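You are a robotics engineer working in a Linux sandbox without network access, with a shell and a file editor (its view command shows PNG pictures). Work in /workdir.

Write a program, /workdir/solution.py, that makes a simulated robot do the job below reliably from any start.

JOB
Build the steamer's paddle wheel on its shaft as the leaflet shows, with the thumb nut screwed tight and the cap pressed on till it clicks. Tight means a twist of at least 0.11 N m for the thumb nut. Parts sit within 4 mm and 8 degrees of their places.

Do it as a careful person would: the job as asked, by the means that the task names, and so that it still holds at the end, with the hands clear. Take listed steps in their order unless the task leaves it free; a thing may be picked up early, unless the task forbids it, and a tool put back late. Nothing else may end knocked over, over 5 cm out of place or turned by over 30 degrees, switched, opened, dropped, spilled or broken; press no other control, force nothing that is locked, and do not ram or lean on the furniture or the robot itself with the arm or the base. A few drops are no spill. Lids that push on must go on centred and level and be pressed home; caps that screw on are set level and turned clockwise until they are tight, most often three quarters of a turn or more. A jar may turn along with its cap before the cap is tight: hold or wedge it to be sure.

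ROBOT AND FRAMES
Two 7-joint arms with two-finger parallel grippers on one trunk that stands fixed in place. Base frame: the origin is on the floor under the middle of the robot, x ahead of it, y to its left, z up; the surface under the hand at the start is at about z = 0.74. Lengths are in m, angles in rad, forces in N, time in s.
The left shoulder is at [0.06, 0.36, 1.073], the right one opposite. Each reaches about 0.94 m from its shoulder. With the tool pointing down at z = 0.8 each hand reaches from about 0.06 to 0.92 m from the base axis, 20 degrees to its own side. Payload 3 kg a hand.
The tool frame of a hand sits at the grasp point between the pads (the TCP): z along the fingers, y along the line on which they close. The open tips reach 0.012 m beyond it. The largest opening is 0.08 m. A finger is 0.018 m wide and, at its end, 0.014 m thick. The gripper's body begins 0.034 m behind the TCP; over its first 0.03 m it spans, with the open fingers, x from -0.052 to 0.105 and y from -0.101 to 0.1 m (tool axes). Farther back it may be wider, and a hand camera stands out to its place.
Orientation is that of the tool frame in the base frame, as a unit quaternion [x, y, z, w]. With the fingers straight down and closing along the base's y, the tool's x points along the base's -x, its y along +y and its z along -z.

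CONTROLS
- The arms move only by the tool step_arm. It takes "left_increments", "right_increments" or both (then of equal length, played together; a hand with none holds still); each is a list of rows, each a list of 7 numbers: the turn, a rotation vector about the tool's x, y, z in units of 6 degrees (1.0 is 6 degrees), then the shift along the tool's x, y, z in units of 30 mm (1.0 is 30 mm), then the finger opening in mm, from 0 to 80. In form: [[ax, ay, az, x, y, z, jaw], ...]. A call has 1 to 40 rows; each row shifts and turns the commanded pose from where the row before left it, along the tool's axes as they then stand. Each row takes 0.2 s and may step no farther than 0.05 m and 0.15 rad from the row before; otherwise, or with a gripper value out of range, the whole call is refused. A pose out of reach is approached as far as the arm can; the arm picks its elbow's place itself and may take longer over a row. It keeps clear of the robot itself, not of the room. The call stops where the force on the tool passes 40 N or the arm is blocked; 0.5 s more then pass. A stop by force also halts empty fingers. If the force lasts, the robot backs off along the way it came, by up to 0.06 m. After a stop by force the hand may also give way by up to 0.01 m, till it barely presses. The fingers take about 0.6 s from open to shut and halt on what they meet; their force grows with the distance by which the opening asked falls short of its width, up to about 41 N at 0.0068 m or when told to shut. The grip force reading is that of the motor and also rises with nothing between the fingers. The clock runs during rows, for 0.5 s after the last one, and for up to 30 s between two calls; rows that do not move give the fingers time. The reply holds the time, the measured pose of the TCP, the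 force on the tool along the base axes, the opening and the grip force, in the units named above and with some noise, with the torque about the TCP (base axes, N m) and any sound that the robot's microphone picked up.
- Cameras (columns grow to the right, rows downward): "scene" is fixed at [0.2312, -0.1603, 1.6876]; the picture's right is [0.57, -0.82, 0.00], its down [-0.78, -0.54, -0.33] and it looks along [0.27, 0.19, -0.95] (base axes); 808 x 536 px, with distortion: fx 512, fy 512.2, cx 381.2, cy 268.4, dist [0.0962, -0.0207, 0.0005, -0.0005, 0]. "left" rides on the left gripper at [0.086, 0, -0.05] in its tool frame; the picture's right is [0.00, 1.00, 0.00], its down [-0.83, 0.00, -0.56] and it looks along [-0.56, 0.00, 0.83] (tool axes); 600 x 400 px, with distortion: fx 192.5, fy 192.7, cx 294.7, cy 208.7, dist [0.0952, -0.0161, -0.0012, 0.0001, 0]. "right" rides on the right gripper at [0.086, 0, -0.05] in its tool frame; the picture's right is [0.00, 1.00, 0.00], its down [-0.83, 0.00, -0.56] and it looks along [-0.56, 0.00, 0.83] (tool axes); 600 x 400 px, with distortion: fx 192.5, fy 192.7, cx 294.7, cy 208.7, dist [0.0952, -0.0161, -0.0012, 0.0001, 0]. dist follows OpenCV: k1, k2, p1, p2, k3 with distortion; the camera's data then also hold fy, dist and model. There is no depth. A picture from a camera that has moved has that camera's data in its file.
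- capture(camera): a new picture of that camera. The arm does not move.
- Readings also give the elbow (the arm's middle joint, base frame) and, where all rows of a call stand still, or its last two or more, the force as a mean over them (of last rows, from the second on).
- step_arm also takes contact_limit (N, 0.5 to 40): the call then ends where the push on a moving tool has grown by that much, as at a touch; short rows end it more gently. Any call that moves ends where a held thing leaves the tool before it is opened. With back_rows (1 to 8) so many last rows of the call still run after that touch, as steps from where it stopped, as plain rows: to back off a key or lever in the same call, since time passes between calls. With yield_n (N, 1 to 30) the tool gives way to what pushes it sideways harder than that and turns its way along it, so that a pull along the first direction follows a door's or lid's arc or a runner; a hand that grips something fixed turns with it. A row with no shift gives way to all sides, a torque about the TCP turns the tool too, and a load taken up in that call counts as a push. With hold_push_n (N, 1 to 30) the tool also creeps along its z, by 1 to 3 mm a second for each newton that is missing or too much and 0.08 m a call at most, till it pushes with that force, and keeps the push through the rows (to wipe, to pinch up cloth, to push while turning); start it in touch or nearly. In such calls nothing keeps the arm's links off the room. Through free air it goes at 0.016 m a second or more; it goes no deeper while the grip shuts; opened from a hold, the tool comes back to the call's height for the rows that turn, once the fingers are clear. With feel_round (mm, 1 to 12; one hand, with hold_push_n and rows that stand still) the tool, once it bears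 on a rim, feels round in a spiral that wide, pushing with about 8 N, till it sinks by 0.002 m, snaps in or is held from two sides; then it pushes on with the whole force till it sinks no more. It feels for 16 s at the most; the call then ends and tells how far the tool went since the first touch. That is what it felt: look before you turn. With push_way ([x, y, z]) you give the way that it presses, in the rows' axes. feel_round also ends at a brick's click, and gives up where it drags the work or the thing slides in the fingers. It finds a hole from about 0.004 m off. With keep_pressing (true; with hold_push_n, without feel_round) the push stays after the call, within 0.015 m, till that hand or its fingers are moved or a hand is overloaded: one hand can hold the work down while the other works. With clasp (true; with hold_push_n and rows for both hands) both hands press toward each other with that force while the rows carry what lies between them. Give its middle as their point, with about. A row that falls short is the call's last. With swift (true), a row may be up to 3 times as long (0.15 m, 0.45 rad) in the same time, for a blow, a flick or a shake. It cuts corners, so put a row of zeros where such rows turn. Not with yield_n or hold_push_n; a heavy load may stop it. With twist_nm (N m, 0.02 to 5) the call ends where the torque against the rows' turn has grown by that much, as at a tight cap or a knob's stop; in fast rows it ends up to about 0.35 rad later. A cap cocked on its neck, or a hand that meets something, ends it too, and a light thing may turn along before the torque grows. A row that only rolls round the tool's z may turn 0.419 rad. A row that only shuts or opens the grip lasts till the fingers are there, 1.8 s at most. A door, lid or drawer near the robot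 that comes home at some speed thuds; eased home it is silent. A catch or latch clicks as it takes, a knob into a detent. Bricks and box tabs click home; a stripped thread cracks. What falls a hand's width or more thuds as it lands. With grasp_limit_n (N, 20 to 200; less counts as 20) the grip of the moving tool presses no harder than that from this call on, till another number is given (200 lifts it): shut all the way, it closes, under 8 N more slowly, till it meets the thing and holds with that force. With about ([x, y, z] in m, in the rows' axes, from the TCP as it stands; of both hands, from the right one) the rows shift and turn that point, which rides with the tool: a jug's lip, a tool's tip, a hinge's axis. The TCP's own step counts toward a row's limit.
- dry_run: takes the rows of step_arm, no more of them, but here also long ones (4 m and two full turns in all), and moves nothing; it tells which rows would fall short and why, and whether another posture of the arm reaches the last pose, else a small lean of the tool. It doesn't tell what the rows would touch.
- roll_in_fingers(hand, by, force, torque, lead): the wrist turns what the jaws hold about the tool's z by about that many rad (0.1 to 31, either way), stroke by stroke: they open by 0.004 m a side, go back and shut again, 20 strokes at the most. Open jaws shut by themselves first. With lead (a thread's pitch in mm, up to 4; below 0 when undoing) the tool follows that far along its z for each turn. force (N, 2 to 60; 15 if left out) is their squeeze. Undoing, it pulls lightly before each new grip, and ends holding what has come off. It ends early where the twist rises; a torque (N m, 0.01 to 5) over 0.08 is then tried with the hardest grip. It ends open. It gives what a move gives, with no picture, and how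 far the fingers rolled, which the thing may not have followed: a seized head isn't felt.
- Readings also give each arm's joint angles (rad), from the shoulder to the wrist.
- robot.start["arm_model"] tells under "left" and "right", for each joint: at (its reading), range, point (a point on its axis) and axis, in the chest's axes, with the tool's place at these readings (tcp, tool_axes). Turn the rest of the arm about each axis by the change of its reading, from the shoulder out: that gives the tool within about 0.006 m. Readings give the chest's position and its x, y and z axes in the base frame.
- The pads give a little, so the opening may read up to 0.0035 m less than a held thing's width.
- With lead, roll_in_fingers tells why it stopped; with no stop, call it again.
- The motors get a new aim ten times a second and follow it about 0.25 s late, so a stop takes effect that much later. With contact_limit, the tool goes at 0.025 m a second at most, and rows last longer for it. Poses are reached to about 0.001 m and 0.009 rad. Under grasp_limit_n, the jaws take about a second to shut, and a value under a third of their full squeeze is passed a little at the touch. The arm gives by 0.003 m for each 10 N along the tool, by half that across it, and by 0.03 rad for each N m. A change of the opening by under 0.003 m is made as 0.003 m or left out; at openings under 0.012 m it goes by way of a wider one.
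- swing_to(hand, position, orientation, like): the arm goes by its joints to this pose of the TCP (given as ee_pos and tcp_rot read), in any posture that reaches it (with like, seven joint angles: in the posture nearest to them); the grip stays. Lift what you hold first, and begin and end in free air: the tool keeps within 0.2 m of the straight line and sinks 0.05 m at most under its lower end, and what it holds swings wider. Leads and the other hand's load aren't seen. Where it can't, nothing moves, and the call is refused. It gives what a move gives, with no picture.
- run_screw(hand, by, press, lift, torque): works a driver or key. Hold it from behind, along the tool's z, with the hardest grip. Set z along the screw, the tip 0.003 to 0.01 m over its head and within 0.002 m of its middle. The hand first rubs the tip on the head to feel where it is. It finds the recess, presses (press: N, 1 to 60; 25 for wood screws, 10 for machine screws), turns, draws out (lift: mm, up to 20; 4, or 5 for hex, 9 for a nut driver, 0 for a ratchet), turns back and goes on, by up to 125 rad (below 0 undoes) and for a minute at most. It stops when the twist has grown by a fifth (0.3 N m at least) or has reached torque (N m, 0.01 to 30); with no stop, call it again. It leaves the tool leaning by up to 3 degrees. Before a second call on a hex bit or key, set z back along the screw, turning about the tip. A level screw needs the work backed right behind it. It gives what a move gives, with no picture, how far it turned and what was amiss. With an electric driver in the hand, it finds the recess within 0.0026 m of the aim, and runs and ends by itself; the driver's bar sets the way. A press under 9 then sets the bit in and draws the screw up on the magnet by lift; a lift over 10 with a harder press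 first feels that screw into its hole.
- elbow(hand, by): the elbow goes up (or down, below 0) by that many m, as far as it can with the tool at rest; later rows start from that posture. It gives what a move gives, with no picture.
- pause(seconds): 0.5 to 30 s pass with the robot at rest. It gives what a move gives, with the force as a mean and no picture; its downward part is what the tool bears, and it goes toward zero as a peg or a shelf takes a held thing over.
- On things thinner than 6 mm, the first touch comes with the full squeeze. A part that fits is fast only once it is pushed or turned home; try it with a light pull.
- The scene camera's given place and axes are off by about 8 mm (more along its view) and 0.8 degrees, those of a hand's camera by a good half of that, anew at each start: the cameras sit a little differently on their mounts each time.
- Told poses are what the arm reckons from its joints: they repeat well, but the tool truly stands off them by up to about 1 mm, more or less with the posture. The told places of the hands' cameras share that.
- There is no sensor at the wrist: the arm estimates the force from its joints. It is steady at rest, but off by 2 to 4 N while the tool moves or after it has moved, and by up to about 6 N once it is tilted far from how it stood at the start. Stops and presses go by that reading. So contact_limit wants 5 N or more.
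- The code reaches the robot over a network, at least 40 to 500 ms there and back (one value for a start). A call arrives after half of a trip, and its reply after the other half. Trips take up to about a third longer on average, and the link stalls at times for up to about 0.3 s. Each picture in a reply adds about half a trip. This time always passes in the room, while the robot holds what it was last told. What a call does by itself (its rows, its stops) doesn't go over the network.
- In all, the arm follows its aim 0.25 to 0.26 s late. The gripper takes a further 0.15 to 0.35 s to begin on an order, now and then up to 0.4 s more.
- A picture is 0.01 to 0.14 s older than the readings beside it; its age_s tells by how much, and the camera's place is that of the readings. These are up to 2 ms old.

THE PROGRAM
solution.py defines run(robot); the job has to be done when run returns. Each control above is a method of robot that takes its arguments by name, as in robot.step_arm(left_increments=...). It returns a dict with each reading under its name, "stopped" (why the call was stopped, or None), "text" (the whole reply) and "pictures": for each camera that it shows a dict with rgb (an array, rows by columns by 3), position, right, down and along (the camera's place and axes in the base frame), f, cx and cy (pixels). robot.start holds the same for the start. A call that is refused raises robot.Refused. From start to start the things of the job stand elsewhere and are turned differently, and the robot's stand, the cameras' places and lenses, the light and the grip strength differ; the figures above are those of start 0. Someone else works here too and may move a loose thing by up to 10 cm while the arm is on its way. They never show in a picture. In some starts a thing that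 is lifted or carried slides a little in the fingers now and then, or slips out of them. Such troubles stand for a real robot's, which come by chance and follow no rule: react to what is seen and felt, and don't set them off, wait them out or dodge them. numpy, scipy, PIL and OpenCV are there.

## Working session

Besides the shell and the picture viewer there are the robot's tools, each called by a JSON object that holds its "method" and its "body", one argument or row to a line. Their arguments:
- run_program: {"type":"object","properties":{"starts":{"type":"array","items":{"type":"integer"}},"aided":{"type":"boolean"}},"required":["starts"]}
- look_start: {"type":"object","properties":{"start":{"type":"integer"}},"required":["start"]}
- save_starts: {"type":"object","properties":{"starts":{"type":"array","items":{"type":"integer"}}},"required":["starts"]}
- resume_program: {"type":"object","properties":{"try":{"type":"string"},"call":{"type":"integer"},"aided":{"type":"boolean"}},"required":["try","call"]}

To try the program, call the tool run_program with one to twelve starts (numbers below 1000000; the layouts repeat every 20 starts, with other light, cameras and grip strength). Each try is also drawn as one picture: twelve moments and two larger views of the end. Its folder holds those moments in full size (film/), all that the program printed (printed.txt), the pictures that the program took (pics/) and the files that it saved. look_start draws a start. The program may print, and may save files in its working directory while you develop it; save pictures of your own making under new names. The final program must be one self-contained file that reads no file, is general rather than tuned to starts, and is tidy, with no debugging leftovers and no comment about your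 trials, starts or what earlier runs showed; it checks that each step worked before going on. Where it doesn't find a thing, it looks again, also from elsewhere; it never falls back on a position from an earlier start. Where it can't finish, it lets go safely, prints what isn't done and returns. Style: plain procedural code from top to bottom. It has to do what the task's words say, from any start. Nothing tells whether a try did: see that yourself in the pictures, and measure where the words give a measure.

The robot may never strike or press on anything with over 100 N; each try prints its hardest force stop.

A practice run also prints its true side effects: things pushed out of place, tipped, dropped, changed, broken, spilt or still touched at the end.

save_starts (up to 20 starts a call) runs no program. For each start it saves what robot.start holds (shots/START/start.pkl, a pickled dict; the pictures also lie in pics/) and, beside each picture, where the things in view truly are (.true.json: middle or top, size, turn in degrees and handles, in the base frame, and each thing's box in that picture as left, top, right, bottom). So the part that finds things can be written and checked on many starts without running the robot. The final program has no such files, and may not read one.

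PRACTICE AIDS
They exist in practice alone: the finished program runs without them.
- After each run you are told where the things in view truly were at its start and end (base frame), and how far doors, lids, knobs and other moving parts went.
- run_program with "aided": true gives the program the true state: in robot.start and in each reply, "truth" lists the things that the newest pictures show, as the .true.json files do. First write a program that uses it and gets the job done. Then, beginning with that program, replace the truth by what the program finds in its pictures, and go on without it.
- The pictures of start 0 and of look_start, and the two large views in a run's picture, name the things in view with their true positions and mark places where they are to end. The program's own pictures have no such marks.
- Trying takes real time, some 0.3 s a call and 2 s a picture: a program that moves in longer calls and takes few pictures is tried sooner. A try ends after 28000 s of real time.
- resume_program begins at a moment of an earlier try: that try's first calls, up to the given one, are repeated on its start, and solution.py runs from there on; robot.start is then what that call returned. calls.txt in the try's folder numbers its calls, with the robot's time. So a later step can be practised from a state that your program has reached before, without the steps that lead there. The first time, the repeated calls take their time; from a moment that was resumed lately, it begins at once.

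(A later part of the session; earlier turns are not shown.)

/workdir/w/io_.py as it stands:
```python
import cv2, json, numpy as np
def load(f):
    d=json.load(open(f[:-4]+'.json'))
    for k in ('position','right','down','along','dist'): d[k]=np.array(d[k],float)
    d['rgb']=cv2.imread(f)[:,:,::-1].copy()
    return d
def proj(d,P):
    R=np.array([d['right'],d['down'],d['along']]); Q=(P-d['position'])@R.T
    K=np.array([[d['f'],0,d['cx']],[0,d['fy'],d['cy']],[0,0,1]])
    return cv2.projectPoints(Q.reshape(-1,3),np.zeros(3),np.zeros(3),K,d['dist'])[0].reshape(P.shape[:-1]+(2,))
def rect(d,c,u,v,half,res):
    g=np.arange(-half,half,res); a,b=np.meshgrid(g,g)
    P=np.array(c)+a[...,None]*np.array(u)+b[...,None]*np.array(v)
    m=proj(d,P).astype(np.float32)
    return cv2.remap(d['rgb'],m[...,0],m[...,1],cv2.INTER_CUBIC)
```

View /workdir/w/a.png

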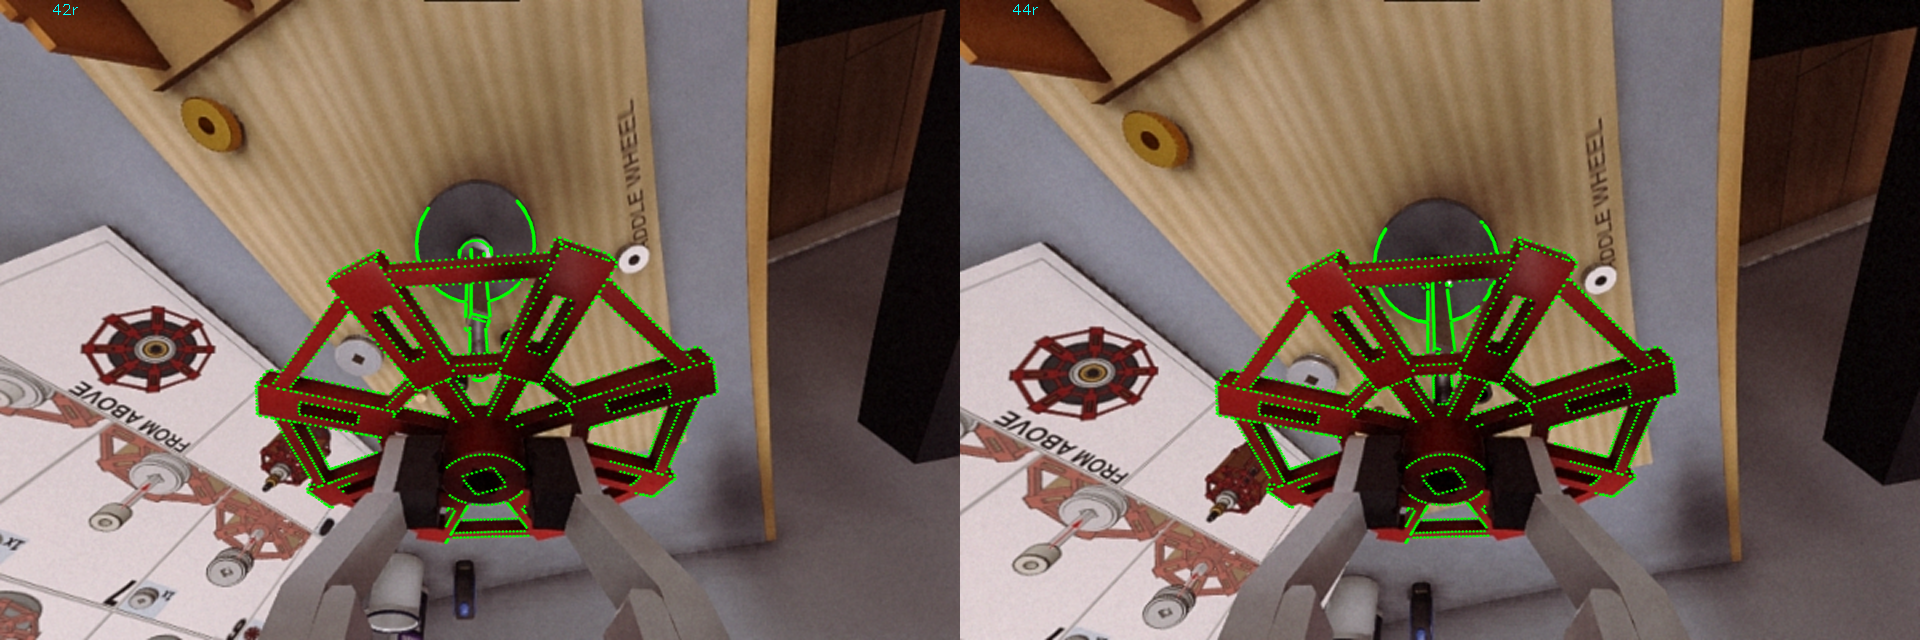

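```bash
cd /workdir; ls w runs; wc -l w/p*.py w/dev.py w/off.py w/m1.py; cat w/p1_geom.py w/p2_fit.py
```

```text
runs:
002_start7
003_start0
004_start0
005_start0
006_start0
007_start3
008_start21
008_start22
008_start24
009_start0

w:
a.png
b.png
c.png
dev.py
grid.py
io_.py
m0.png
m1.py
m12.png
m16.png
m4.png
m8.png
main_probe.py
mk.py
mont.py
mount7.pkl
n14.png
n8.png
off.py
p1_geom.py
p2_fit.py
p3_move.py
p4_plan.py
p5_find.py
p6_job.py
probe_lib.py
t1.py
t10.py
t11.py
t12.py
t13.py
t14.py
t15.py
t2.py
t3.py
t4.py
t5.py
t6.py
t7.py
t8.py
t9.py
vis.py
  168 w/p1_geom.py
  231 w/p2_fit.py
  136 w/p3_move.py
   81 w/p4_plan.py
   77 w/p5_find.py
  112 w/p6_job.py
   26 w/probe_lib.py
   52 w/dev.py
   20 w/off.py
   28 w/m1.py
  931 total
import cv2
import numpy as np
from scipy.spatial import cKDTree
from scipy.spatial.transform import Rotation

MM = 0.001
DEG = np.pi / 180


# ---------------------------------------------------------------- poses

def frame(p=(0, 0, 0), yaw=0.0):
    """An upright pose as a 4 x 4 matrix."""
    pose = np.eye(4)
    pose[:2, :2] = [[np.cos(yaw), -np.sin(yaw)], [np.sin(yaw), np.cos(yaw)]]
    pose[:3, 3] = p
    return pose


def twist(v):
    """The pose that shifts by v[:3] and turns by the rotation vector v[3:]."""
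    pose = frame(v[:3])
    pose[:3, :3] = Rotation.from_rotvec(v[3:]).as_matrix()
    return pose


def untwist(pose):
    return np.r_[pose[:3, 3], Rotation.from_matrix(pose[:3, :3]).as_rotvec()]


def inv(pose):
    return np.linalg.inv(pose)


def apply(pose, points):
    return np.asarray(points) @ pose[:3, :3].T + pose[:3, 3]


def raised(pose, height):
    return frame((0, 0, height)) @ pose


def yaw_of(pose):
    return np.arctan2(pose[1, 0], pose[0, 0])


def tilt_of(pose):
    return np.arccos(np.clip(pose[2, 2], -1, 1))


def wrap(angle, period=2 * np.pi):
    return (angle + period / 2) % period - period / 2


def unit(v):
    return v / np.maximum(np.linalg.norm(v, axis=-1, keepdims=True), 1e-12)


# ---------------------------------------------------------------- shapes of the parts (mm)

def prism(low, z0, z1, high=None, smooth=False):
    """A convex solid between two counter-clockwise outlines: its face planes and its edges."""
    a = np.c_[low, np.full(len(low), z0)] * MM
    b = np.c_[low if high is None else high, np.full(len(low), z1)] * MM
    side = unit(np.cross(np.roll(a, -1, 0) - a, b - a))
    up = np.array([0, 0, 1.0])
    planes = np.vstack([np.c_[side, -(side * a).sum(1)], [*up, -z1 * MM], [*-up, z0 * MM]])
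    edges = []
    for i in range(len(a)):
        j = (i + 1) % len(a)
        edges += [(b[i], b[j], up, side[i], False), (a[i], a[j], -up, side[i], False),
                  (a[i], b[i], side[i - 1], side[i], smooth)]
    return {"planes": planes, "edges": edges}


def oblong(x0, x1, y0, y1, yaw=0.0):
    return np.array([[x0, y0], [x1, y0], [x1, y1], [x0, y1]]) @ frame(yaw=yaw)[:2, :2].T


def circle(radius, count=32):
    angles = np.arange(count) * 2 * np.pi / count
    return radius * (1 + 3.3 / count ** 2) * np.c_[np.cos(angles), np.sin(angles)]


def box(x0, x1, y0, y1, z0, z1, yaw=0.0):
    return prism(oblong(x0, x1, y0, y1, yaw), z0, z1)


def drum(radius, z0, z1, top_radius=None):
    return prism(circle(radius), z0, z1, circle(top_radius or radius), smooth=True)


def mouth(outline, z):
    """The edges of a hole in a top face."""
    a = np.c_[outline, np.full(len(outline), z)] * MM
    up = np.array([0, 0, 1.0])
    return [(p, q, up, unit(np.cross(up, q - p)), False) for p, q in zip(a, np.roll(a, -1, 0))]


def shape(solids, holes=(), step=1.0):
    """A union of convex solids, with points strung along the edges that are not buried in it."""
    rows = []
    for p, q, n1, n2, smooth in [e for s in solids for e in s["edges"]] + list(holes):
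        count = max(1, round(np.linalg.norm(q - p) / (step * MM)))
        for t in (np.arange(count) + 0.5) / count:
            rows.append(np.r_[p + t * (q - p), unit(q - p), n1, n2, smooth, np.linalg.norm(q - p) / count])
    rows = np.array(rows)
    model = {"planes": np.vstack([s["planes"] for s in solids]),
             "first": np.cumsum([0] + [len(s["planes"]) for s in solids[:-1]])}
    keep = np.ones(len(rows), bool)
    if len(solids) > 1:
        p, n1, n2 = rows[:, :3], rows[:, 6:9], rows[:, 9:12]
        own = np.arange(len(rows)) < len(rows) - sum(
            max(1, round(np.linalg.norm(e[1] - e[0]) / (step * MM))) for e in holes)
        cos = (n1 * n2).sum(1, keepdims=True)
        for way in (unit(n1 + n2), unit(n1 - cos * n2) - 0.3 * n2, unit(n2 - cos * n1) - 0.3 * n1):
            depth = (p + 5e-5 * way) @ model["planes"][:, :3].T + model["planes"][:, 3]
            buried = (np.maximum.reduceat(depth, model["first"], 1) < 0).any(1)
            keep &= ~(buried & own & (rows[:, 12] == 0))
    rows = rows[keep]
    model.update(point=rows[:, :3], along=rows[:, 3:6], n1=rows[:, 6:9], n2=rows[:, 9:12],
                 smooth=rows[:, 12] > 0, span=rows[:, 13], hole=np.zeros(len(rows), bool))
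    if len(solids) > 1:
        model["hole"] = ~own[keep]
    return model


def joined(pieces):
    """One shape out of several, each at its pose."""
    models = []
    for kind, pose in pieces:
        model = dict(SHAPES[kind], point=apply(pose, SHAPES[kind]["point"]), planes=SHAPES[kind]["planes"] @ inv(pose))
        model.update({key: model[key] @ pose[:3, :3].T for key in ("along", "n1", "n2")})
        model["first"] = model["first"] + sum(len(m["planes"]) for m in models)
        models.append(model)
    return {key: np.concatenate([m[key] for m in models]) for key in models[0]}


def rim_shape():
    solids = [drum(12.5, 0, 18)]
    for yaw in np.arange(8) * np.pi / 4:
        solids += [box(30, 39.8, -6.4, 6.4, 0, 6, yaw), box(56.2, 67, -6.4, 6.4, 0, 6, yaw),
                   box(30, 67, 2.7, 6.4, 0, 6, yaw), box(30, 67, -6.4, -2.7, 0, 6, yaw),
                   box(11, 31, -2.95, 2.95, 0.6, 5.4, yaw),
                   box(57.15, 61.15, -22.5, 22.5, 0.6, 5.4, yaw + np.pi / 8),
                   box(29.45, 33.35, -9, 9, 0.6, 5.4, yaw + np.pi / 8)]
    return shape(solids, mouth(oblong(-5.1, 5.1, -5.1, 5.1), 18), 1.5)


SQUARE = oblong(-4.85, 4.85, -4.85, 4.85)
TAB, TAB_END = oblong(-8, 8, -2.5, 2.5), oblong(-6.75, 6.75, -1.25, 1.25)
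SHAPES = {
    "stand": shape([drum(45, 0, 12.3), drum(45, 12.3, 14, 43.3), drum(12, 14, 26), prism(SQUARE, 26, 119.7),
                    prism(SQUARE, 119.7, 122, 0.78 * SQUARE), drum(3.75, 122, 156.2), drum(3.75, 156.2, 157, 3)]),
    "rim": rim_shape(),
    "paddle": shape([box(-17, 17, -2.5, 2.5, 6, 66), prism(TAB, 2, 70), prism(TAB, 70, 72, TAB_END),
                     prism(TAB_END, 0, 2, TAB)]),
    "sleeve": shape([drum(11, 0, 48)], mouth(circle(7.35), 48)),
    "pulley": shape([drum(22, 0, 1), drum(18, 1, 11), drum(22, 11, 12)], mouth(oblong(-5.1, 5.1, -5.1, 5.1), 12)),
    "collar": shape([drum(11, 0, 10)], mouth(circle(4.15), 10)),
    "nut": shape([drum(8.6, 0, 4.5), drum(13, 4.5, 13.2), drum(13, 13.2, 14, 12.2)], mouth(circle(4.15), 14)),
    "cap": shape([drum(8, 0, 11.5), drum(8, 11.5, 15, 6.4)]),
    "board": shape([box(-150, 150, -310, 310, -6, 0)], step=4),
    "peg": shape([drum(6, 0, 20)]),
    "rack": shape([box(-120, 120, -20, 20, 0, 8)], step=4),
    "finger": shape([box(-9, 9, 0, 14, -8, 12), prism(oblong(-11, 11, 0, 27), -36, 0, oblong(-9, 9, 0, 16))], step=3),
    "palm": shape([box(-32, 32, -102, 102, -110, -34)], step=20),
}


# ---------------------------------------------------------------- cameras and the fitting of shapes

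MOUNT = {}


def make_view(hand, picture, tool=None, gap=0.08):
    """A picture with its camera's told pose, its lens, and the pose of the tool that carries it."""
    told = frame(picture["position"])
    axes = np.array([picture["right"], picture["down"], picture["along"]], float).T
    told[:3, :3] = Rotation.from_matrix(axes).as_matrix()
    rgb = np.asarray(picture["rgb"])
    lens = np.array([[picture["f"], 0, picture["cx"]], [0, picture["fy"], picture["cy"]], [0, 0, 1.0]])
    return {"hand": hand, "told": told, "lens": lens, "dist": np.array(picture["dist"], float), "rgb": rgb,
            "smooth": cv2.GaussianBlur(rgb.astype(np.float32), (0, 0), 0.5), "tool": tool, "gap": gap,
            "slack": np.eye(4), "bias": 0.0}


def camera_of(view):
    return view["told"] @ MOUNT.get(view["hand"], np.eye(4)) @ view["slack"]


def project(view, points):
    """Pixels of points that are given in the camera's frame."""
    k1, k2, p1, p2 = view["dist"][:4]
    depth = np.maximum(points[..., 2], 1e-4)
    x, y = points[..., 0] / depth, points[..., 1] / depth
    rr = x * x + y * y
    near = np.minimum(rr, 3.5)
    gain = 1 + k1 * near + k2 * near * near
    u = x * gain + 2 * p1 * x * y + p2 * (near + 2 * x * x)
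    v = y * gain + 2 * p2 * x * y + p1 * (near + 2 * y * y)
    lens = view["lens"]
    return np.stack([lens[0, 0] * u + lens[0, 2], lens[1, 1] * v + lens[1, 2]], -1)


def pixels(view, points):
    return project(view, apply(inv(camera_of(view)), points))


def sample(image, uv):
    flat = uv.reshape(-1, 2).astype(np.float32)
    count = len(flat)
    flat = np.vstack([flat, np.zeros((-count % 1024, 2), np.float32)]).reshape(-1, 1024, 2)
    values = cv2.remap(image, flat, None, cv2.INTER_CUBIC, borderMode=cv2.BORDER_REPLICATE)
    return values.reshape(flat.shape[0] * 1024, -1)[:count].reshape(uv.shape[:-1] + (-1,))


def hidden(model, pose, eye, points, margin=-1e-4):
    """Which points the shape, grown by the margin, hides from the eye."""
    eye, points = apply(inv(pose), eye), apply(inv(pose), points)
    low, high = model["point"].min(0), model["point"].max(0)
    aside = np.linalg.norm(np.cross(unit(points - eye), (low + high) / 2 - eye), axis=1)
    near = aside < np.linalg.norm(high - low) / 2 + 2 * max(margin, 0)
    normals, offsets = model["planes"][:, :3], model["planes"][:, 3] - margin
    at_point = (points[near] @ normals.T + offsets).astype(np.float32)
    at_eye = (normals @ eye + offsets).astype(np.float32)
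    with np.errstate(divide="ignore", invalid="ignore"):
        cut = at_point / (at_point - at_eye)
    enter = np.maximum.reduceat(np.where(at_point > 0, np.where(at_eye > 0, 2, cut), 0), model["first"], 1)
    leave = np.minimum.reduceat(np.where((at_eye > 0) & (at_point <= 0), cut, 1), model["first"], 1)
    near[near] = (enter < leave).any(1)
    return near


def hand_blocks(view):
    """The fingers and the body of the camera's own hand, as things that hide others."""
    if view["tool"] is None:
        return []
    half = view["gap"] / 2
    return [(SHAPES["finger"], view["tool"] @ frame(yaw=turn) @ frame((0, half, 0))) for turn in (0, np.pi)] + [
        (SHAPES["palm"], view["tool"])]


def item(kind, pose, free=(5, 5, 0, 0, 0, 0), hand=None):
    """A part at a pose, in the base frame or in a hand's; free tells how well that is known (mm and degrees)."""
    return loosen({"kind": kind, "pose": pose.copy(), "hand": hand}, *free)


def loosen(thing, *free):
    thing["free"] = np.maximum(np.array(free, float), 1e-4) * np.repeat([MM, DEG], 3)
    return thing


def placed(thing, view):
    return view["tool"] @ thing["pose"] if thing["hand"] else thing["pose"]


def visible_edges(view, things, blocks=(), margin=1.5 * MM, apart=2.0):
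    """The edge points of the things that the view shows clear of other edges."""
    camera = camera_of(view)
    eye, back = camera[:3, 3], inv(camera)
    height, width = view["rgb"].shape[:2]
    poses = [placed(t, view) for t in things]
    found = []
    for number, (thing, pose) in enumerate(zip(things, poses)):
        model = SHAPES[thing["kind"]]
        sight = unit(apply(inv(pose), eye) - model["point"])
        face1, face2 = (model["n1"] * sight).sum(1), (model["n2"] * sight).sum(1)
        outline = (face1 > 0) != (face2 > 0)
        shown = np.where(model["smooth"], outline, (face1 > 0) | (face2 > 0))
        index = np.flatnonzero(np.where(model["hole"], face1 > 0.15, shown))
        local = apply(back @ pose, model["point"][index])
        uv = project(view, local)
        inside = (local[:, 2] > 0.02) & (uv > 8).all(1) & (uv < [width - 9, height - 9]).all(1)
        index = index[inside]
        for other, other_pose in zip(things, poses):
            if len(index):
                index = index[~hidden(SHAPES[other["kind"]], other_pose, eye, apply(pose, model["point"][index]))]
        for block, block_pose in list(blocks) + hand_blocks(view):
            if len(index):
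                index = index[~hidden(block, block_pose, eye, apply(pose, model["point"][index]), margin)]
        point = model["point"][index]
        uv = project(view, apply(back @ pose, point))
        run = project(view, apply(back @ pose, point + model["along"][index] * model["span"][index, None])) - uv
        found.append((np.full(len(index), number), point, uv, unit(run) @ [[0, 1], [-1, 0]],
                      np.linalg.norm(run, axis=1), (outline | model["hole"])[index]))
    owner, point, uv, normal, length, outline = (np.concatenate(c) for c in zip(*found))
    keep = np.ones(len(uv), bool)
    if apart and len(uv):
        run = normal @ [[0, -1], [1, 0]] * length[:, None]
        for these, rivals in ((outline, outline), (~outline, slice(None))):
            tree = cKDTree(np.vstack([(uv + share * run)[rivals] for share in (-1 / 3, 0, 1 / 3)]))
            for offset in np.r_[np.arange(1.0, apart + 0.01, 0.5), -np.arange(1.0, apart + 0.01, 0.5)]:
                keep[these] &= tree.query((uv + offset * normal)[these])[0] > 0.5
    return {"owner": owner[keep], "point": point[keep], "uv": uv[keep], "normal": normal[keep],
            "length": np.minimum(length[keep], 2.5)}


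def find_edges(view, edges, reach):
    """For each edge point the picture's edge nearby: its pixel, its contrast and its side of brightness."""
    steps = np.arange(-reach - 1, reach + 1.01, 0.5)
    normal = edges["normal"]
    line = edges["uv"][:, None] + steps[:, None] * normal[:, None]
    along = normal @ [[0, -1], [1, 0]]
    colour = sum(sample(view["smooth"], line + s * along[:, None]) for s in (-0.8, 0, 0.8)) / 3
    change = colour[:, 2:] - colour[:, :-2]
    slope = np.linalg.norm(change, axis=2)
    peak = (slope[:, 1:-1] >= slope[:, :-2]) & (slope[:, 1:-1] > slope[:, 2:])
    liking = peak * slope[:, 1:-1] * np.exp(-(steps[2:-2] / reach) ** 2)
    rows, best = np.arange(len(slope)), liking.argmax(1) + 1
    before, top, after = slope[rows, best - 1], slope[rows, best], slope[rows, best + 1]
    offset = steps[best + 1] + 0.25 * np.clip((after - before) / np.maximum(2 * top - before - after, 1e-6), -1, 1)
    contrast = top * (liking.max(1) > 0)
    return edges["uv"] + offset[:, None] * normal, contrast, np.sign(change[rows, best].sum(1))


def fit(views, things, blocks=(), reaches=(4, 2.5, 1.5, 1.5), mount=None, slack=(0.25, 0.04)):
    """Moves the things till their edges lie on those in the pictures, by robust least squares.

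    With mount (mm, degrees) the cameras' seats are adjusted too; slack is each view's own error.
    Each thing gets a "match", the share of its visible edges that the pictures bear out.
    """
    hands = sorted({v["hand"] for v in views})
    at_mount = 6 * len(things)
    at_view = at_mount + 6 * len(hands)
    scale = np.repeat([MM, DEG], 3)
    spread = np.concatenate(
        [t["free"] for t in things] + [np.repeat(mount or (1e-4, 1e-4), 3) * scale] * len(hands)
        + [np.r_[np.repeat(slack if len(views) > 1 else (1e-4, 1e-4), 3) * scale, 0.3]] * len(views))
    moved = np.concatenate([np.zeros(at_view)] + [np.r_[untwist(v["slack"]), v["bias"]] for v in views])
    for reach in reaches:
        seen = [visible_edges(v, things, blocks, margin=(mount or (1.5,))[0] * MM) for v in views]
        pairs = [(n, v, e, *find_edges(v, e, reach)) for n, (v, e) in enumerate(zip(views, seen)) if len(e["uv"])]
        for _ in range(4):
            system, pull = np.diag(spread ** -2), -moved / spread ** 2
            good, total = np.zeros(len(things)), np.zeros(len(things))
            for number, view, edges, target, contrast, side in pairs:
                back = inv(camera_of(view))
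                to_camera = np.array([back @ placed(t, view) for t in things])[edges["owner"]]
                local = np.einsum("nij,nj->ni", to_camera[:, :3, :3], edges["point"]) + to_camera[:, :3, 3]
                uv, normal = project(view, local), edges["normal"]
                rate = np.stack([((project(view, local + d) - uv) * normal).sum(1) for d in np.eye(3) * 1e-6], 1) / 1e-6
                miss = ((target - uv) * normal).sum(1) - view["bias"] * side
                weight = edges["length"] * np.clip((contrast - 2) / 8, 0, 1) / (1 + (miss / (0.25 * reach)) ** 2)
                slopes = np.zeros((len(uv), len(spread)))
                own = np.einsum("nij,ni->nj", to_camera[:, :3, :3], rate)
                columns = 6 * edges["owner"][:, None] + np.arange(6)
                slopes[np.arange(len(uv))[:, None], columns] = np.c_[own, np.cross(edges["point"], own)]
                by_camera = -np.c_[rate, np.cross(local, rate)]
                first = at_mount + 6 * hands.index(view["hand"])
                slopes[:, first:first + 6] = by_camera
                slopes[:, at_view + 7 * number:at_view + 7 * number + 7] = np.c_[by_camera, side]
                system += slopes.T @ (slopes * weight[:, None])
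                pull += slopes.T @ (weight * miss)
                np.add.at(total, edges["owner"], edges["length"])
                np.add.at(good, edges["owner"], edges["length"] * (contrast > 4) * (np.abs(miss) < 0.6))
            change = spread * np.linalg.solve(system * np.outer(spread, spread), pull * spread)
            moved += change
            for n, thing in enumerate(things):
                thing["pose"] = thing["pose"] @ twist(change[6 * n:6 * n + 6])
            for n, hand in enumerate(hands):
                MOUNT[hand] = MOUNT.get(hand, np.eye(4)) @ twist(change[at_mount + 6 * n:at_mount + 6 * n + 6])
            for n, view in enumerate(views):
                view["slack"] = view["slack"] @ twist(change[at_view + 7 * n:at_view + 7 * n + 6])
                view["bias"] += change[at_view + 7 * n + 6]
    doubt = spread * np.sqrt(np.diag(np.linalg.inv(system * np.outer(spread, spread))))
    for n, thing in enumerate(things):
        thing.update(match=good[n] / max(total[n], 1), seen=total[n], doubt=doubt[6 * n:6 * n + 6])


def span(half, step):
    count = int(half / step + 0.5)
    return np.arange(-count, count + 1) * step


def search(views, thing, x=(0,), y=(0,), z=(0,), yaw=(0,), blocks=(), blur=0.8):
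    """Tries a grid of shifts (mm) and turns (degrees) and leaves the thing where the pictures' edges agree most."""
    shifts = np.stack(np.meshgrid(x, y, z), -1).reshape(-1, 3) * MM
    scores = np.zeros((len(yaw), len(shifts)))
    for view in views:
        gx, gy = (cv2.Sobel(view["smooth"], -1, *d, scale=0.125) for d in ((1, 0), (0, 1)))
        tensor = cv2.GaussianBlur(np.dstack([(gx * gx).sum(2), (gx * gy).sum(2), (gy * gy).sum(2)]), (0, 0), blur)
        for row, turn in enumerate(yaw):
            turned = dict(thing, pose=thing["pose"] @ frame(yaw=turn * DEG))
            edges = visible_edges(view, [turned], blocks, apart=0)
            if len(edges["uv"]) < 10:
                continue
            pick = np.unique(np.linspace(0, len(edges["uv"]) - 1, 350).astype(int))
            points = apply(frame(yaw=turn * DEG), edges["point"][pick]) + shifts[:, None]
            uv = project(view, apply(inv(camera_of(view)) @ placed(thing, view), points))
            xx, xy, yy = np.moveaxis(sample(tensor, uv), -1, 0)
            nx, ny = edges["normal"][pick].T
            across = np.sqrt(np.maximum(xx * nx * nx + 2 * xy * nx * ny + yy * ny * ny, 0))
            along = np.sqrt(np.maximum(xx + yy - across ** 2, 0))
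            length = edges["length"][pick]
            scores[row] += ((across - along) / (across + along + 8)) @ length / length.sum()
    row, column = np.unravel_index(scores.argmax(), scores.shape)
    thing["pose"] = thing["pose"] @ frame(shifts[column], yaw[row] * DEG)
    return scores.max() / len(views)
```

```bash
cd /workdir; cat w/p3_move.py w/p4_plan.py w/p5_find.py
```

```text
# ---------------------------------------------------------------- the arms

ARM = {}
HANDS = ("left", "right")
SIDE = {"left": 1, "right": -1}
EYE = twist([0.086, 0, -0.05, 0, -0.5968, 0]) @ frame(yaw=np.pi / 2)


class Unfinished(Exception):
    """A step of the job cannot be done."""


def wake(robot):
    start = robot.start
    chest = frame(start["chest position"])
    ARM.update(robot=robot, reading=start)
    for hand in HANDS:
        model = start["arm_model"][hand]
        rest = frame(model["tcp"])
        rest[:3, :3] = Rotation.from_matrix(np.array(model["tool_axes"]).T).as_matrix()
        ARM[hand] = {"aim": tool_of(hand), "jaw": 80.0, "rest": chest @ rest, "at": np.array(model["at"]),
                     "range": np.array(model["range"]), "axis": unit(np.array(model["axis"])),
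                     "point": apply(chest, model["point"]), "load": None}


def tool_of(hand):
    pose = frame(ARM["reading"][hand + "_ee_pos"])
    pose[:3, :3] = Rotation.from_quat(ARM["reading"][hand + "_tcp_rot"]).as_matrix()
    return pose


def gap_of(hand):
    return ARM["reading"][hand + "_finger_gap"]


def pointing(p, yaw, lean=0.0):
    """A tool pose, fingers down, facing along yaw with the camera behind; lean lowers the camera's side."""
    return frame(p, yaw) @ twist([0, 0, 0, 0, np.pi - lean, 0])


def forward(hand, angles):
    """The tool's pose at these joint angles, and its rates with each of them."""
    arm = ARM[hand]
    turns = Rotation.from_rotvec(arm["axis"] * (angles - arm["at"])[:, None]).as_matrix()
    pose, link, axes, points = np.eye(4), np.eye(4), [], []
    for turn, axis, point in zip(turns, arm["axis"], arm["point"]):
        axes.append(pose[:3, :3] @ axis)
        points.append(apply(pose, point))
        link[:3, :3], link[:3, 3] = turn, point - turn @ point
        pose = pose @ link
    pose = pose @ arm["rest"]
    return pose, np.vstack([np.cross(axes, pose[:3, 3] - points).T, np.array(axes).T])


def posture(hand, goal):
    """Joint angles that reach the goal with the elbow up and well within their ranges, or None."""
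    arm = ARM[hand]
    low, high = arm["range"].T
    offset = goal[:3, 3] - arm["point"][0]
    angles = np.array([np.arctan2(offset[1], offset[0]) * arm["axis"][0, 2], 0.3, 0, 1.9, 0, 0.9, 0])
    pose, rates = forward(hand, angles)
    roll = untwist(inv(pose) @ frame() @ np.block([[goal[:3, :3], pose[:3, 3:]], [np.zeros(3), 1]]))[5]
    angles[6] = roll * np.sign(rates[3:, 6] @ pose[:3, 2])
    moving = [0, 1, 3, 4, 5, 6]
    for _ in range(40):
        pose, rates = forward(hand, angles)
        miss = np.r_[goal[:3, 3] - pose[:3, 3], Rotation.from_matrix(goal[:3, :3] @ pose[:3, :3].T).as_rotvec()]
        if np.abs(miss).max() < 5e-4:
            middle = (low[6] + high[6]) / 2
            angles[6] = middle + wrap(angles[6] - middle)
            roomy = (angles > low + 0.15).all() and (angles < high - 0.15).all()
            return angles if roomy and angles[3] > 0.75 and angles[5] > 0.2 else None
        rates = rates[:, moving]
        change = rates.T @ np.linalg.solve(rates @ rates.T + 1e-4 * np.eye(6), miss)
        angles[moving] += change / max(1, np.abs(change).max() / 0.4)
    return None


def strain(angles):
    """How awkward a posture is: stretched, or with the wrist nearly straight or rolled far."""
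    return (max(0, 1.3 - angles[3]) * 3) ** 2 + (max(0, 0.55 - angles[5]) * 4) ** 2 + 0.3 * angles[4] ** 2


def call(control, hand, **options):
    """Runs one of the robot's own routines; the hand's aim is afterwards where it stands."""
    ARM["reading"] = reply = getattr(ARM["robot"], control)(hand=hand, **options)
    ARM[hand]["aim"] = tool_of(hand)
    return reply


def glide(hand, goal=None, jaw=None, pace=0.035, rest=0, **options):
    """Moves the tool along a straight line. Returns why it was stopped, or None."""
    arm = ARM[hand]
    start = arm["aim"]
    goal = start if goal is None else goal
    arm["jaw"] = arm["jaw"] if jaw is None else float(jaw)
    turn, shift = untwist(inv(start) @ goal)[3:], goal[:3, 3] - start[:3, 3]
    count = min(40 - rest, int(max(np.linalg.norm(shift) / pace, np.linalg.norm(turn) / 0.12)) + 1)
    rows = []
    for n in range(count):
        axes = start[:3, :3] @ Rotation.from_rotvec(turn * n / count).as_matrix()
        rows.append([*(turn / count / (6 * DEG)), *(axes.T @ shift / count / 0.03), arm["jaw"]])
    rows = [[float(x) for x in row] for row in rows] + [[0] * 6 + [arm["jaw"]]] * rest
    ARM["reading"] = reply = ARM["robot"].step_arm(**{hand + "_increments": rows}, **options)
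    miss = untwist(inv(goal) @ tool_of(hand))
    lost = reply["stopped"] or "hold_push_n" in options or np.abs(miss / np.repeat([3 * MM, 2 * DEG], 3)).max() > 1
    arm["aim"] = tool_of(hand) if lost else goal @ twist(miss * 0.5)
    return reply["stopped"]


def swing(hand, goal):
    """Goes through free air by the joints, into the elbow-up posture."""
    angles = posture(hand, goal)
    if angles is None:
        raise Unfinished(f"the {hand} hand cannot reach {np.round(goal[:3, 3], 3)}")
    call("swing_to", hand, position=goal[:3, 3].tolist(), like=angles.tolist(),
         orientation=Rotation.from_matrix(goal[:3, :3]).as_quat().tolist())


def look(hand):
    """A new picture from the hand's camera, placed by the same readings that the moves go by."""
    view = make_view(hand, ARM["robot"].capture(camera=hand)["pictures"][hand], gap=gap_of(hand))
    view["tool"] = view["told"] @ inv(EYE)
    view["tool"][:3, 3] = tool_of(hand)[:3, 3]
    view["told"] = view["tool"] @ EYE
    return view


def viewpoint(target, distance, yaw, lean):
    """The tool pose from which the hand's camera has the target in the middle of its picture."""
    pose = pointing((0, 0, 0), yaw, lean)
    eye = pose @ EYE
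    pose[:3, 3] = np.asarray(target) - distance * eye[:3, 2] - eye[:3, 3]
    return pose


# ---------------------------------------------------------------- room for the hand

BOARD_Z = 0.749
FREE_Z = BOARD_Z + 0.18
WORLD = {"board": item("board", frame((0.7, 0, BOARD_Z))), "fixed": [], "parts": [], "built": [], "wheel": None}
BODY = [(-32, 32, -102, 102, -100, -34), (-52, 0, -20, 20, -100, -45), (30, 110, -26, 26, -85, -33),
        (-55, 55, -55, 55, -200, -100), (-95, 95, -95, 95, -300, -200)]
LEAFLET = np.array([(0.18 + 0.4 * h, y, h) for h in np.arange(0, 0.28, 0.015) for y in span(0.35, 0.015)])


def hand_boxes(jaw):
    """The low and high corners of the boxes that hold the hand, in the tool's frame."""
    finger = [(-9, 9, jaw / 2, jaw / 2 + 15, -10, 12), (-11, 11, jaw / 2, jaw / 2 + 27, -36, -10)]
    boxes = np.array(BODY + finger + [(x0, x1, -y1, -y0, z0, z1) for x0, x1, y0, y1, z0, z1 in finger]) * MM
    return boxes[:, 0::2], boxes[:, 1::2]


def obstacles(but=()):
    """Points on everything that stands on the board, and on the leaflet behind it."""
    clouds = [apply(WORLD["board"]["pose"], LEAFLET)]
    for thing in WORLD["fixed"] + WORLD["parts"] + [WORLD["wheel"]] * bool(WORLD["wheel"]):
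        if not thing["hand"] and not any(thing is other for other in but):
            clouds.append(apply(thing["pose"], SHAPES[thing["kind"]]["point"]))
    points = np.vstack(clouds)
    return points[np.unique(np.round(points / (4 * MM)), axis=0, return_index=True)[1]]


def room(pose, jaw, points):
    """How far the hand at this pose is from the nearest of the points, and its body from the board."""
    low, high = hand_boxes(jaw)
    local = apply(inv(pose), points)
    local = local[(np.abs(local[:, :2]) < 0.15).all(1), None]
    gaps = np.linalg.norm(np.maximum(np.maximum(low - local, local - high), 0), axis=2)
    lowest = pose[2, 3] + np.minimum(low * pose[2, :3], high * pose[2, :3]).sum(1)
    return min(gaps.min(initial=0.04), lowest[:len(BODY)].min() - BOARD_Z)


def effort(hand, pose, jaw, points):
    """How bad a pose is to work at; infinite where it is out of reach or has no room."""
    clear = room(pose, jaw, points)
    angles = posture(hand, pose) if clear > 2.5 * MM else None
    if angles is None or posture(hand, raised(pose, max(0.04, FREE_Z + 0.06 - pose[2, 3]))) is None:
        return np.inf
    return strain(angles) + (max(0, 0.018 - clear) / 0.007) ** 2 + 0.03 * (angles[6] + np.pi / 4) ** 2


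def hanging(hand, pose):
    """How far the hand and its load reach below the TCP."""
    load = ARM[hand]["load"]
    points = np.array([[0, 0, 0.015], [0.11, 0, -0.033]])
    if load:
        points = np.vstack([points, apply(load["pose"], SHAPES[load["kind"]]["point"])])
    return -(points @ pose[2, :3]).min()


def travel(hand, goal, jaw=None):
    """Goes up, across in the free air over the board, and down to the goal."""
    start, ends = ARM[hand]["aim"], []
    for extra in np.arange(0, 0.1, 0.015):
        ends = [raised(p, max(0, FREE_Z + extra + hanging(hand, p) - p[2, 3])) for p in (start, goal)]
        first, last = (posture(hand, p) for p in ends)
        if first is None or last is None:
            break
        way = [forward(hand, first + t * (last - first))[0] for t in np.linspace(0.1, 0.9, 7)]
        leaflet = apply(WORLD["board"]["pose"], LEAFLET)
        if all(p[2, 3] - hanging(hand, p) > FREE_Z - 0.004 and room(p, 80, leaflet) > 0.005 for p in way):
            break
    if ends[0][2, 3] > start[2, 3] + 2 * MM:
        glide(hand, ends[0], pace=0.045)
    swing(hand, ends[1])
    return glide(hand, goal, jaw)


def take_turn(hand):
    """Parks the other hand out of this one's way."""
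    other = HANDS[hand == "left"]
    berth = pointing((0.36, 0.42 * SIDE[other], 1.05), 0)
    if np.linalg.norm(tool_of(other)[:3, 3] - berth[:3, 3]) > 0.02:
        travel(other, berth)


# ---------------------------------------------------------------- finding the things

def plan_view(views, x, y, z):
    """The views' colours on a level grid; NaN where a view does not show it."""
    points = np.dstack([*np.meshgrid(x, y, indexing="ij"), np.full((len(x), len(y)), z)])
    colours = []
    for view in views:
        uv = pixels(view, points)
        height, width = view["rgb"].shape[:2]
        shown = (uv > 2).all(2) & (uv < [width - 3, height - 3]).all(2)
        colours.append(np.where(shown[..., None], np.maximum(sample(view["smooth"], uv), 0) + 2, np.nan))
    return np.array(colours)


def find_board(views):
    """The wooden board: the oblong that is warmer in colour than the table round it."""
    step = 0.004
    x, y = np.arange(0.25, 0.95, step), np.arange(-0.55, 0.6, step)
    colours = plan_view(views, x, y, BOARD_Z)
    warmth = np.log(colours[..., :2].mean(3) / colours[..., 2])
    wood = np.nansum(np.sign(warmth - np.nanpercentile(warmth, 25, axis=(1, 2), keepdims=True) - 0.25), 0)
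    guesses = []
    for yaw in span(24, 1.5) * DEG:
        grid = np.dstack(np.meshgrid(span(0.3, step), span(0.4, step), indexing="ij")) @ frame(yaw=yaw)[:2, :2]
        outside = (np.abs(grid) - [0.15, 0.31]).max(2)
        score = cv2.filter2D(wood, -1, np.sign(-outside) * (outside < 0.04), borderType=cv2.BORDER_CONSTANT)
        i, j = np.unravel_index(score.argmax(), score.shape)
        guesses.append((score.max(), x[i], y[j], yaw))
    _, x, y, yaw = max(guesses)
    board = item("board", frame((x, y, BOARD_Z), yaw), (5, 5, 0.3, 0, 0, 2))
    fit(views, [board], reaches=(14, 10, 6), mount=(4, 0.5))
    MOUNT.clear()
    return board


def view_from(hand, target, distance, yaw, lean):
    """A view of the target from the reachable side that is nearest to the one asked for."""
    points = obstacles()
    poses = [(viewpoint(target, distance, yaw + turn, lean), turn) for turn in span(180, 15) * DEG]
    costs = [effort(hand, pose, 80, points) + 3 * abs(turn) for pose, turn in poses]
    travel(hand, poses[np.argmin(costs)][0])
    return look(hand)


def survey():
    """Looks the board over with both hands, and finds how their cameras sit."""
    views = []
    for hand in sorted(HANDS, key=lambda h: SIDE[h] * tool_of(h)[1, 3]):
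        travel(hand, viewpoint((0.62, 0.03 + 0.25 * SIDE[hand], BOARD_Z), 0.4, 0, -22 * DEG))
        views.append(look(hand))
    board = WORLD["board"] = find_board(views)
    for hand in ("right", "left"):
        take_turn(hand)
        for x, y, yaw, lean in ((0.04, 0.17, 0, -22), (0, 0.05, 70, -5), (-0.02, 0.17, 150, -15)):
            target = apply(board["pose"], (x, y * SIDE[hand], 0))
            views.append(view_from(hand, target, 0.29, -yaw * SIDE[hand] * DEG, lean * DEG))
    fit(views, [board], reaches=(20, 20, 14, 10, 8, 6, 5, 4, 3, 3, 2), mount=(5, 0.5), slack=(0.4, 0.03))
    return views


def rest_height(kind):
    return BOARD_Z + (2 * MM if kind == "paddle" else 0)


def calibrate(views):
    """Settles how each camera sits on its hand, from all the things that its views show."""
    for hand in HANDS:
        own = [v for v in views if v["hand"] == hand]
        parts = [p for p in WORLD["parts"] if hand == "left" or p["kind"] != "rim"]
        things = [WORLD["board"], WORLD["wheel"]] + parts
        for reaches in ((4, 3), (2, 2, 1.5)):
            for thing in things:
                thing["pose"][2, 3] = rest_height(thing["kind"])
                loosen(thing, 2, 2, 0.2, 0, 0, 2)
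            fit(own, things, others(*things), reaches, mount=(2, 0.3), slack=(0.3, 0.03))
```

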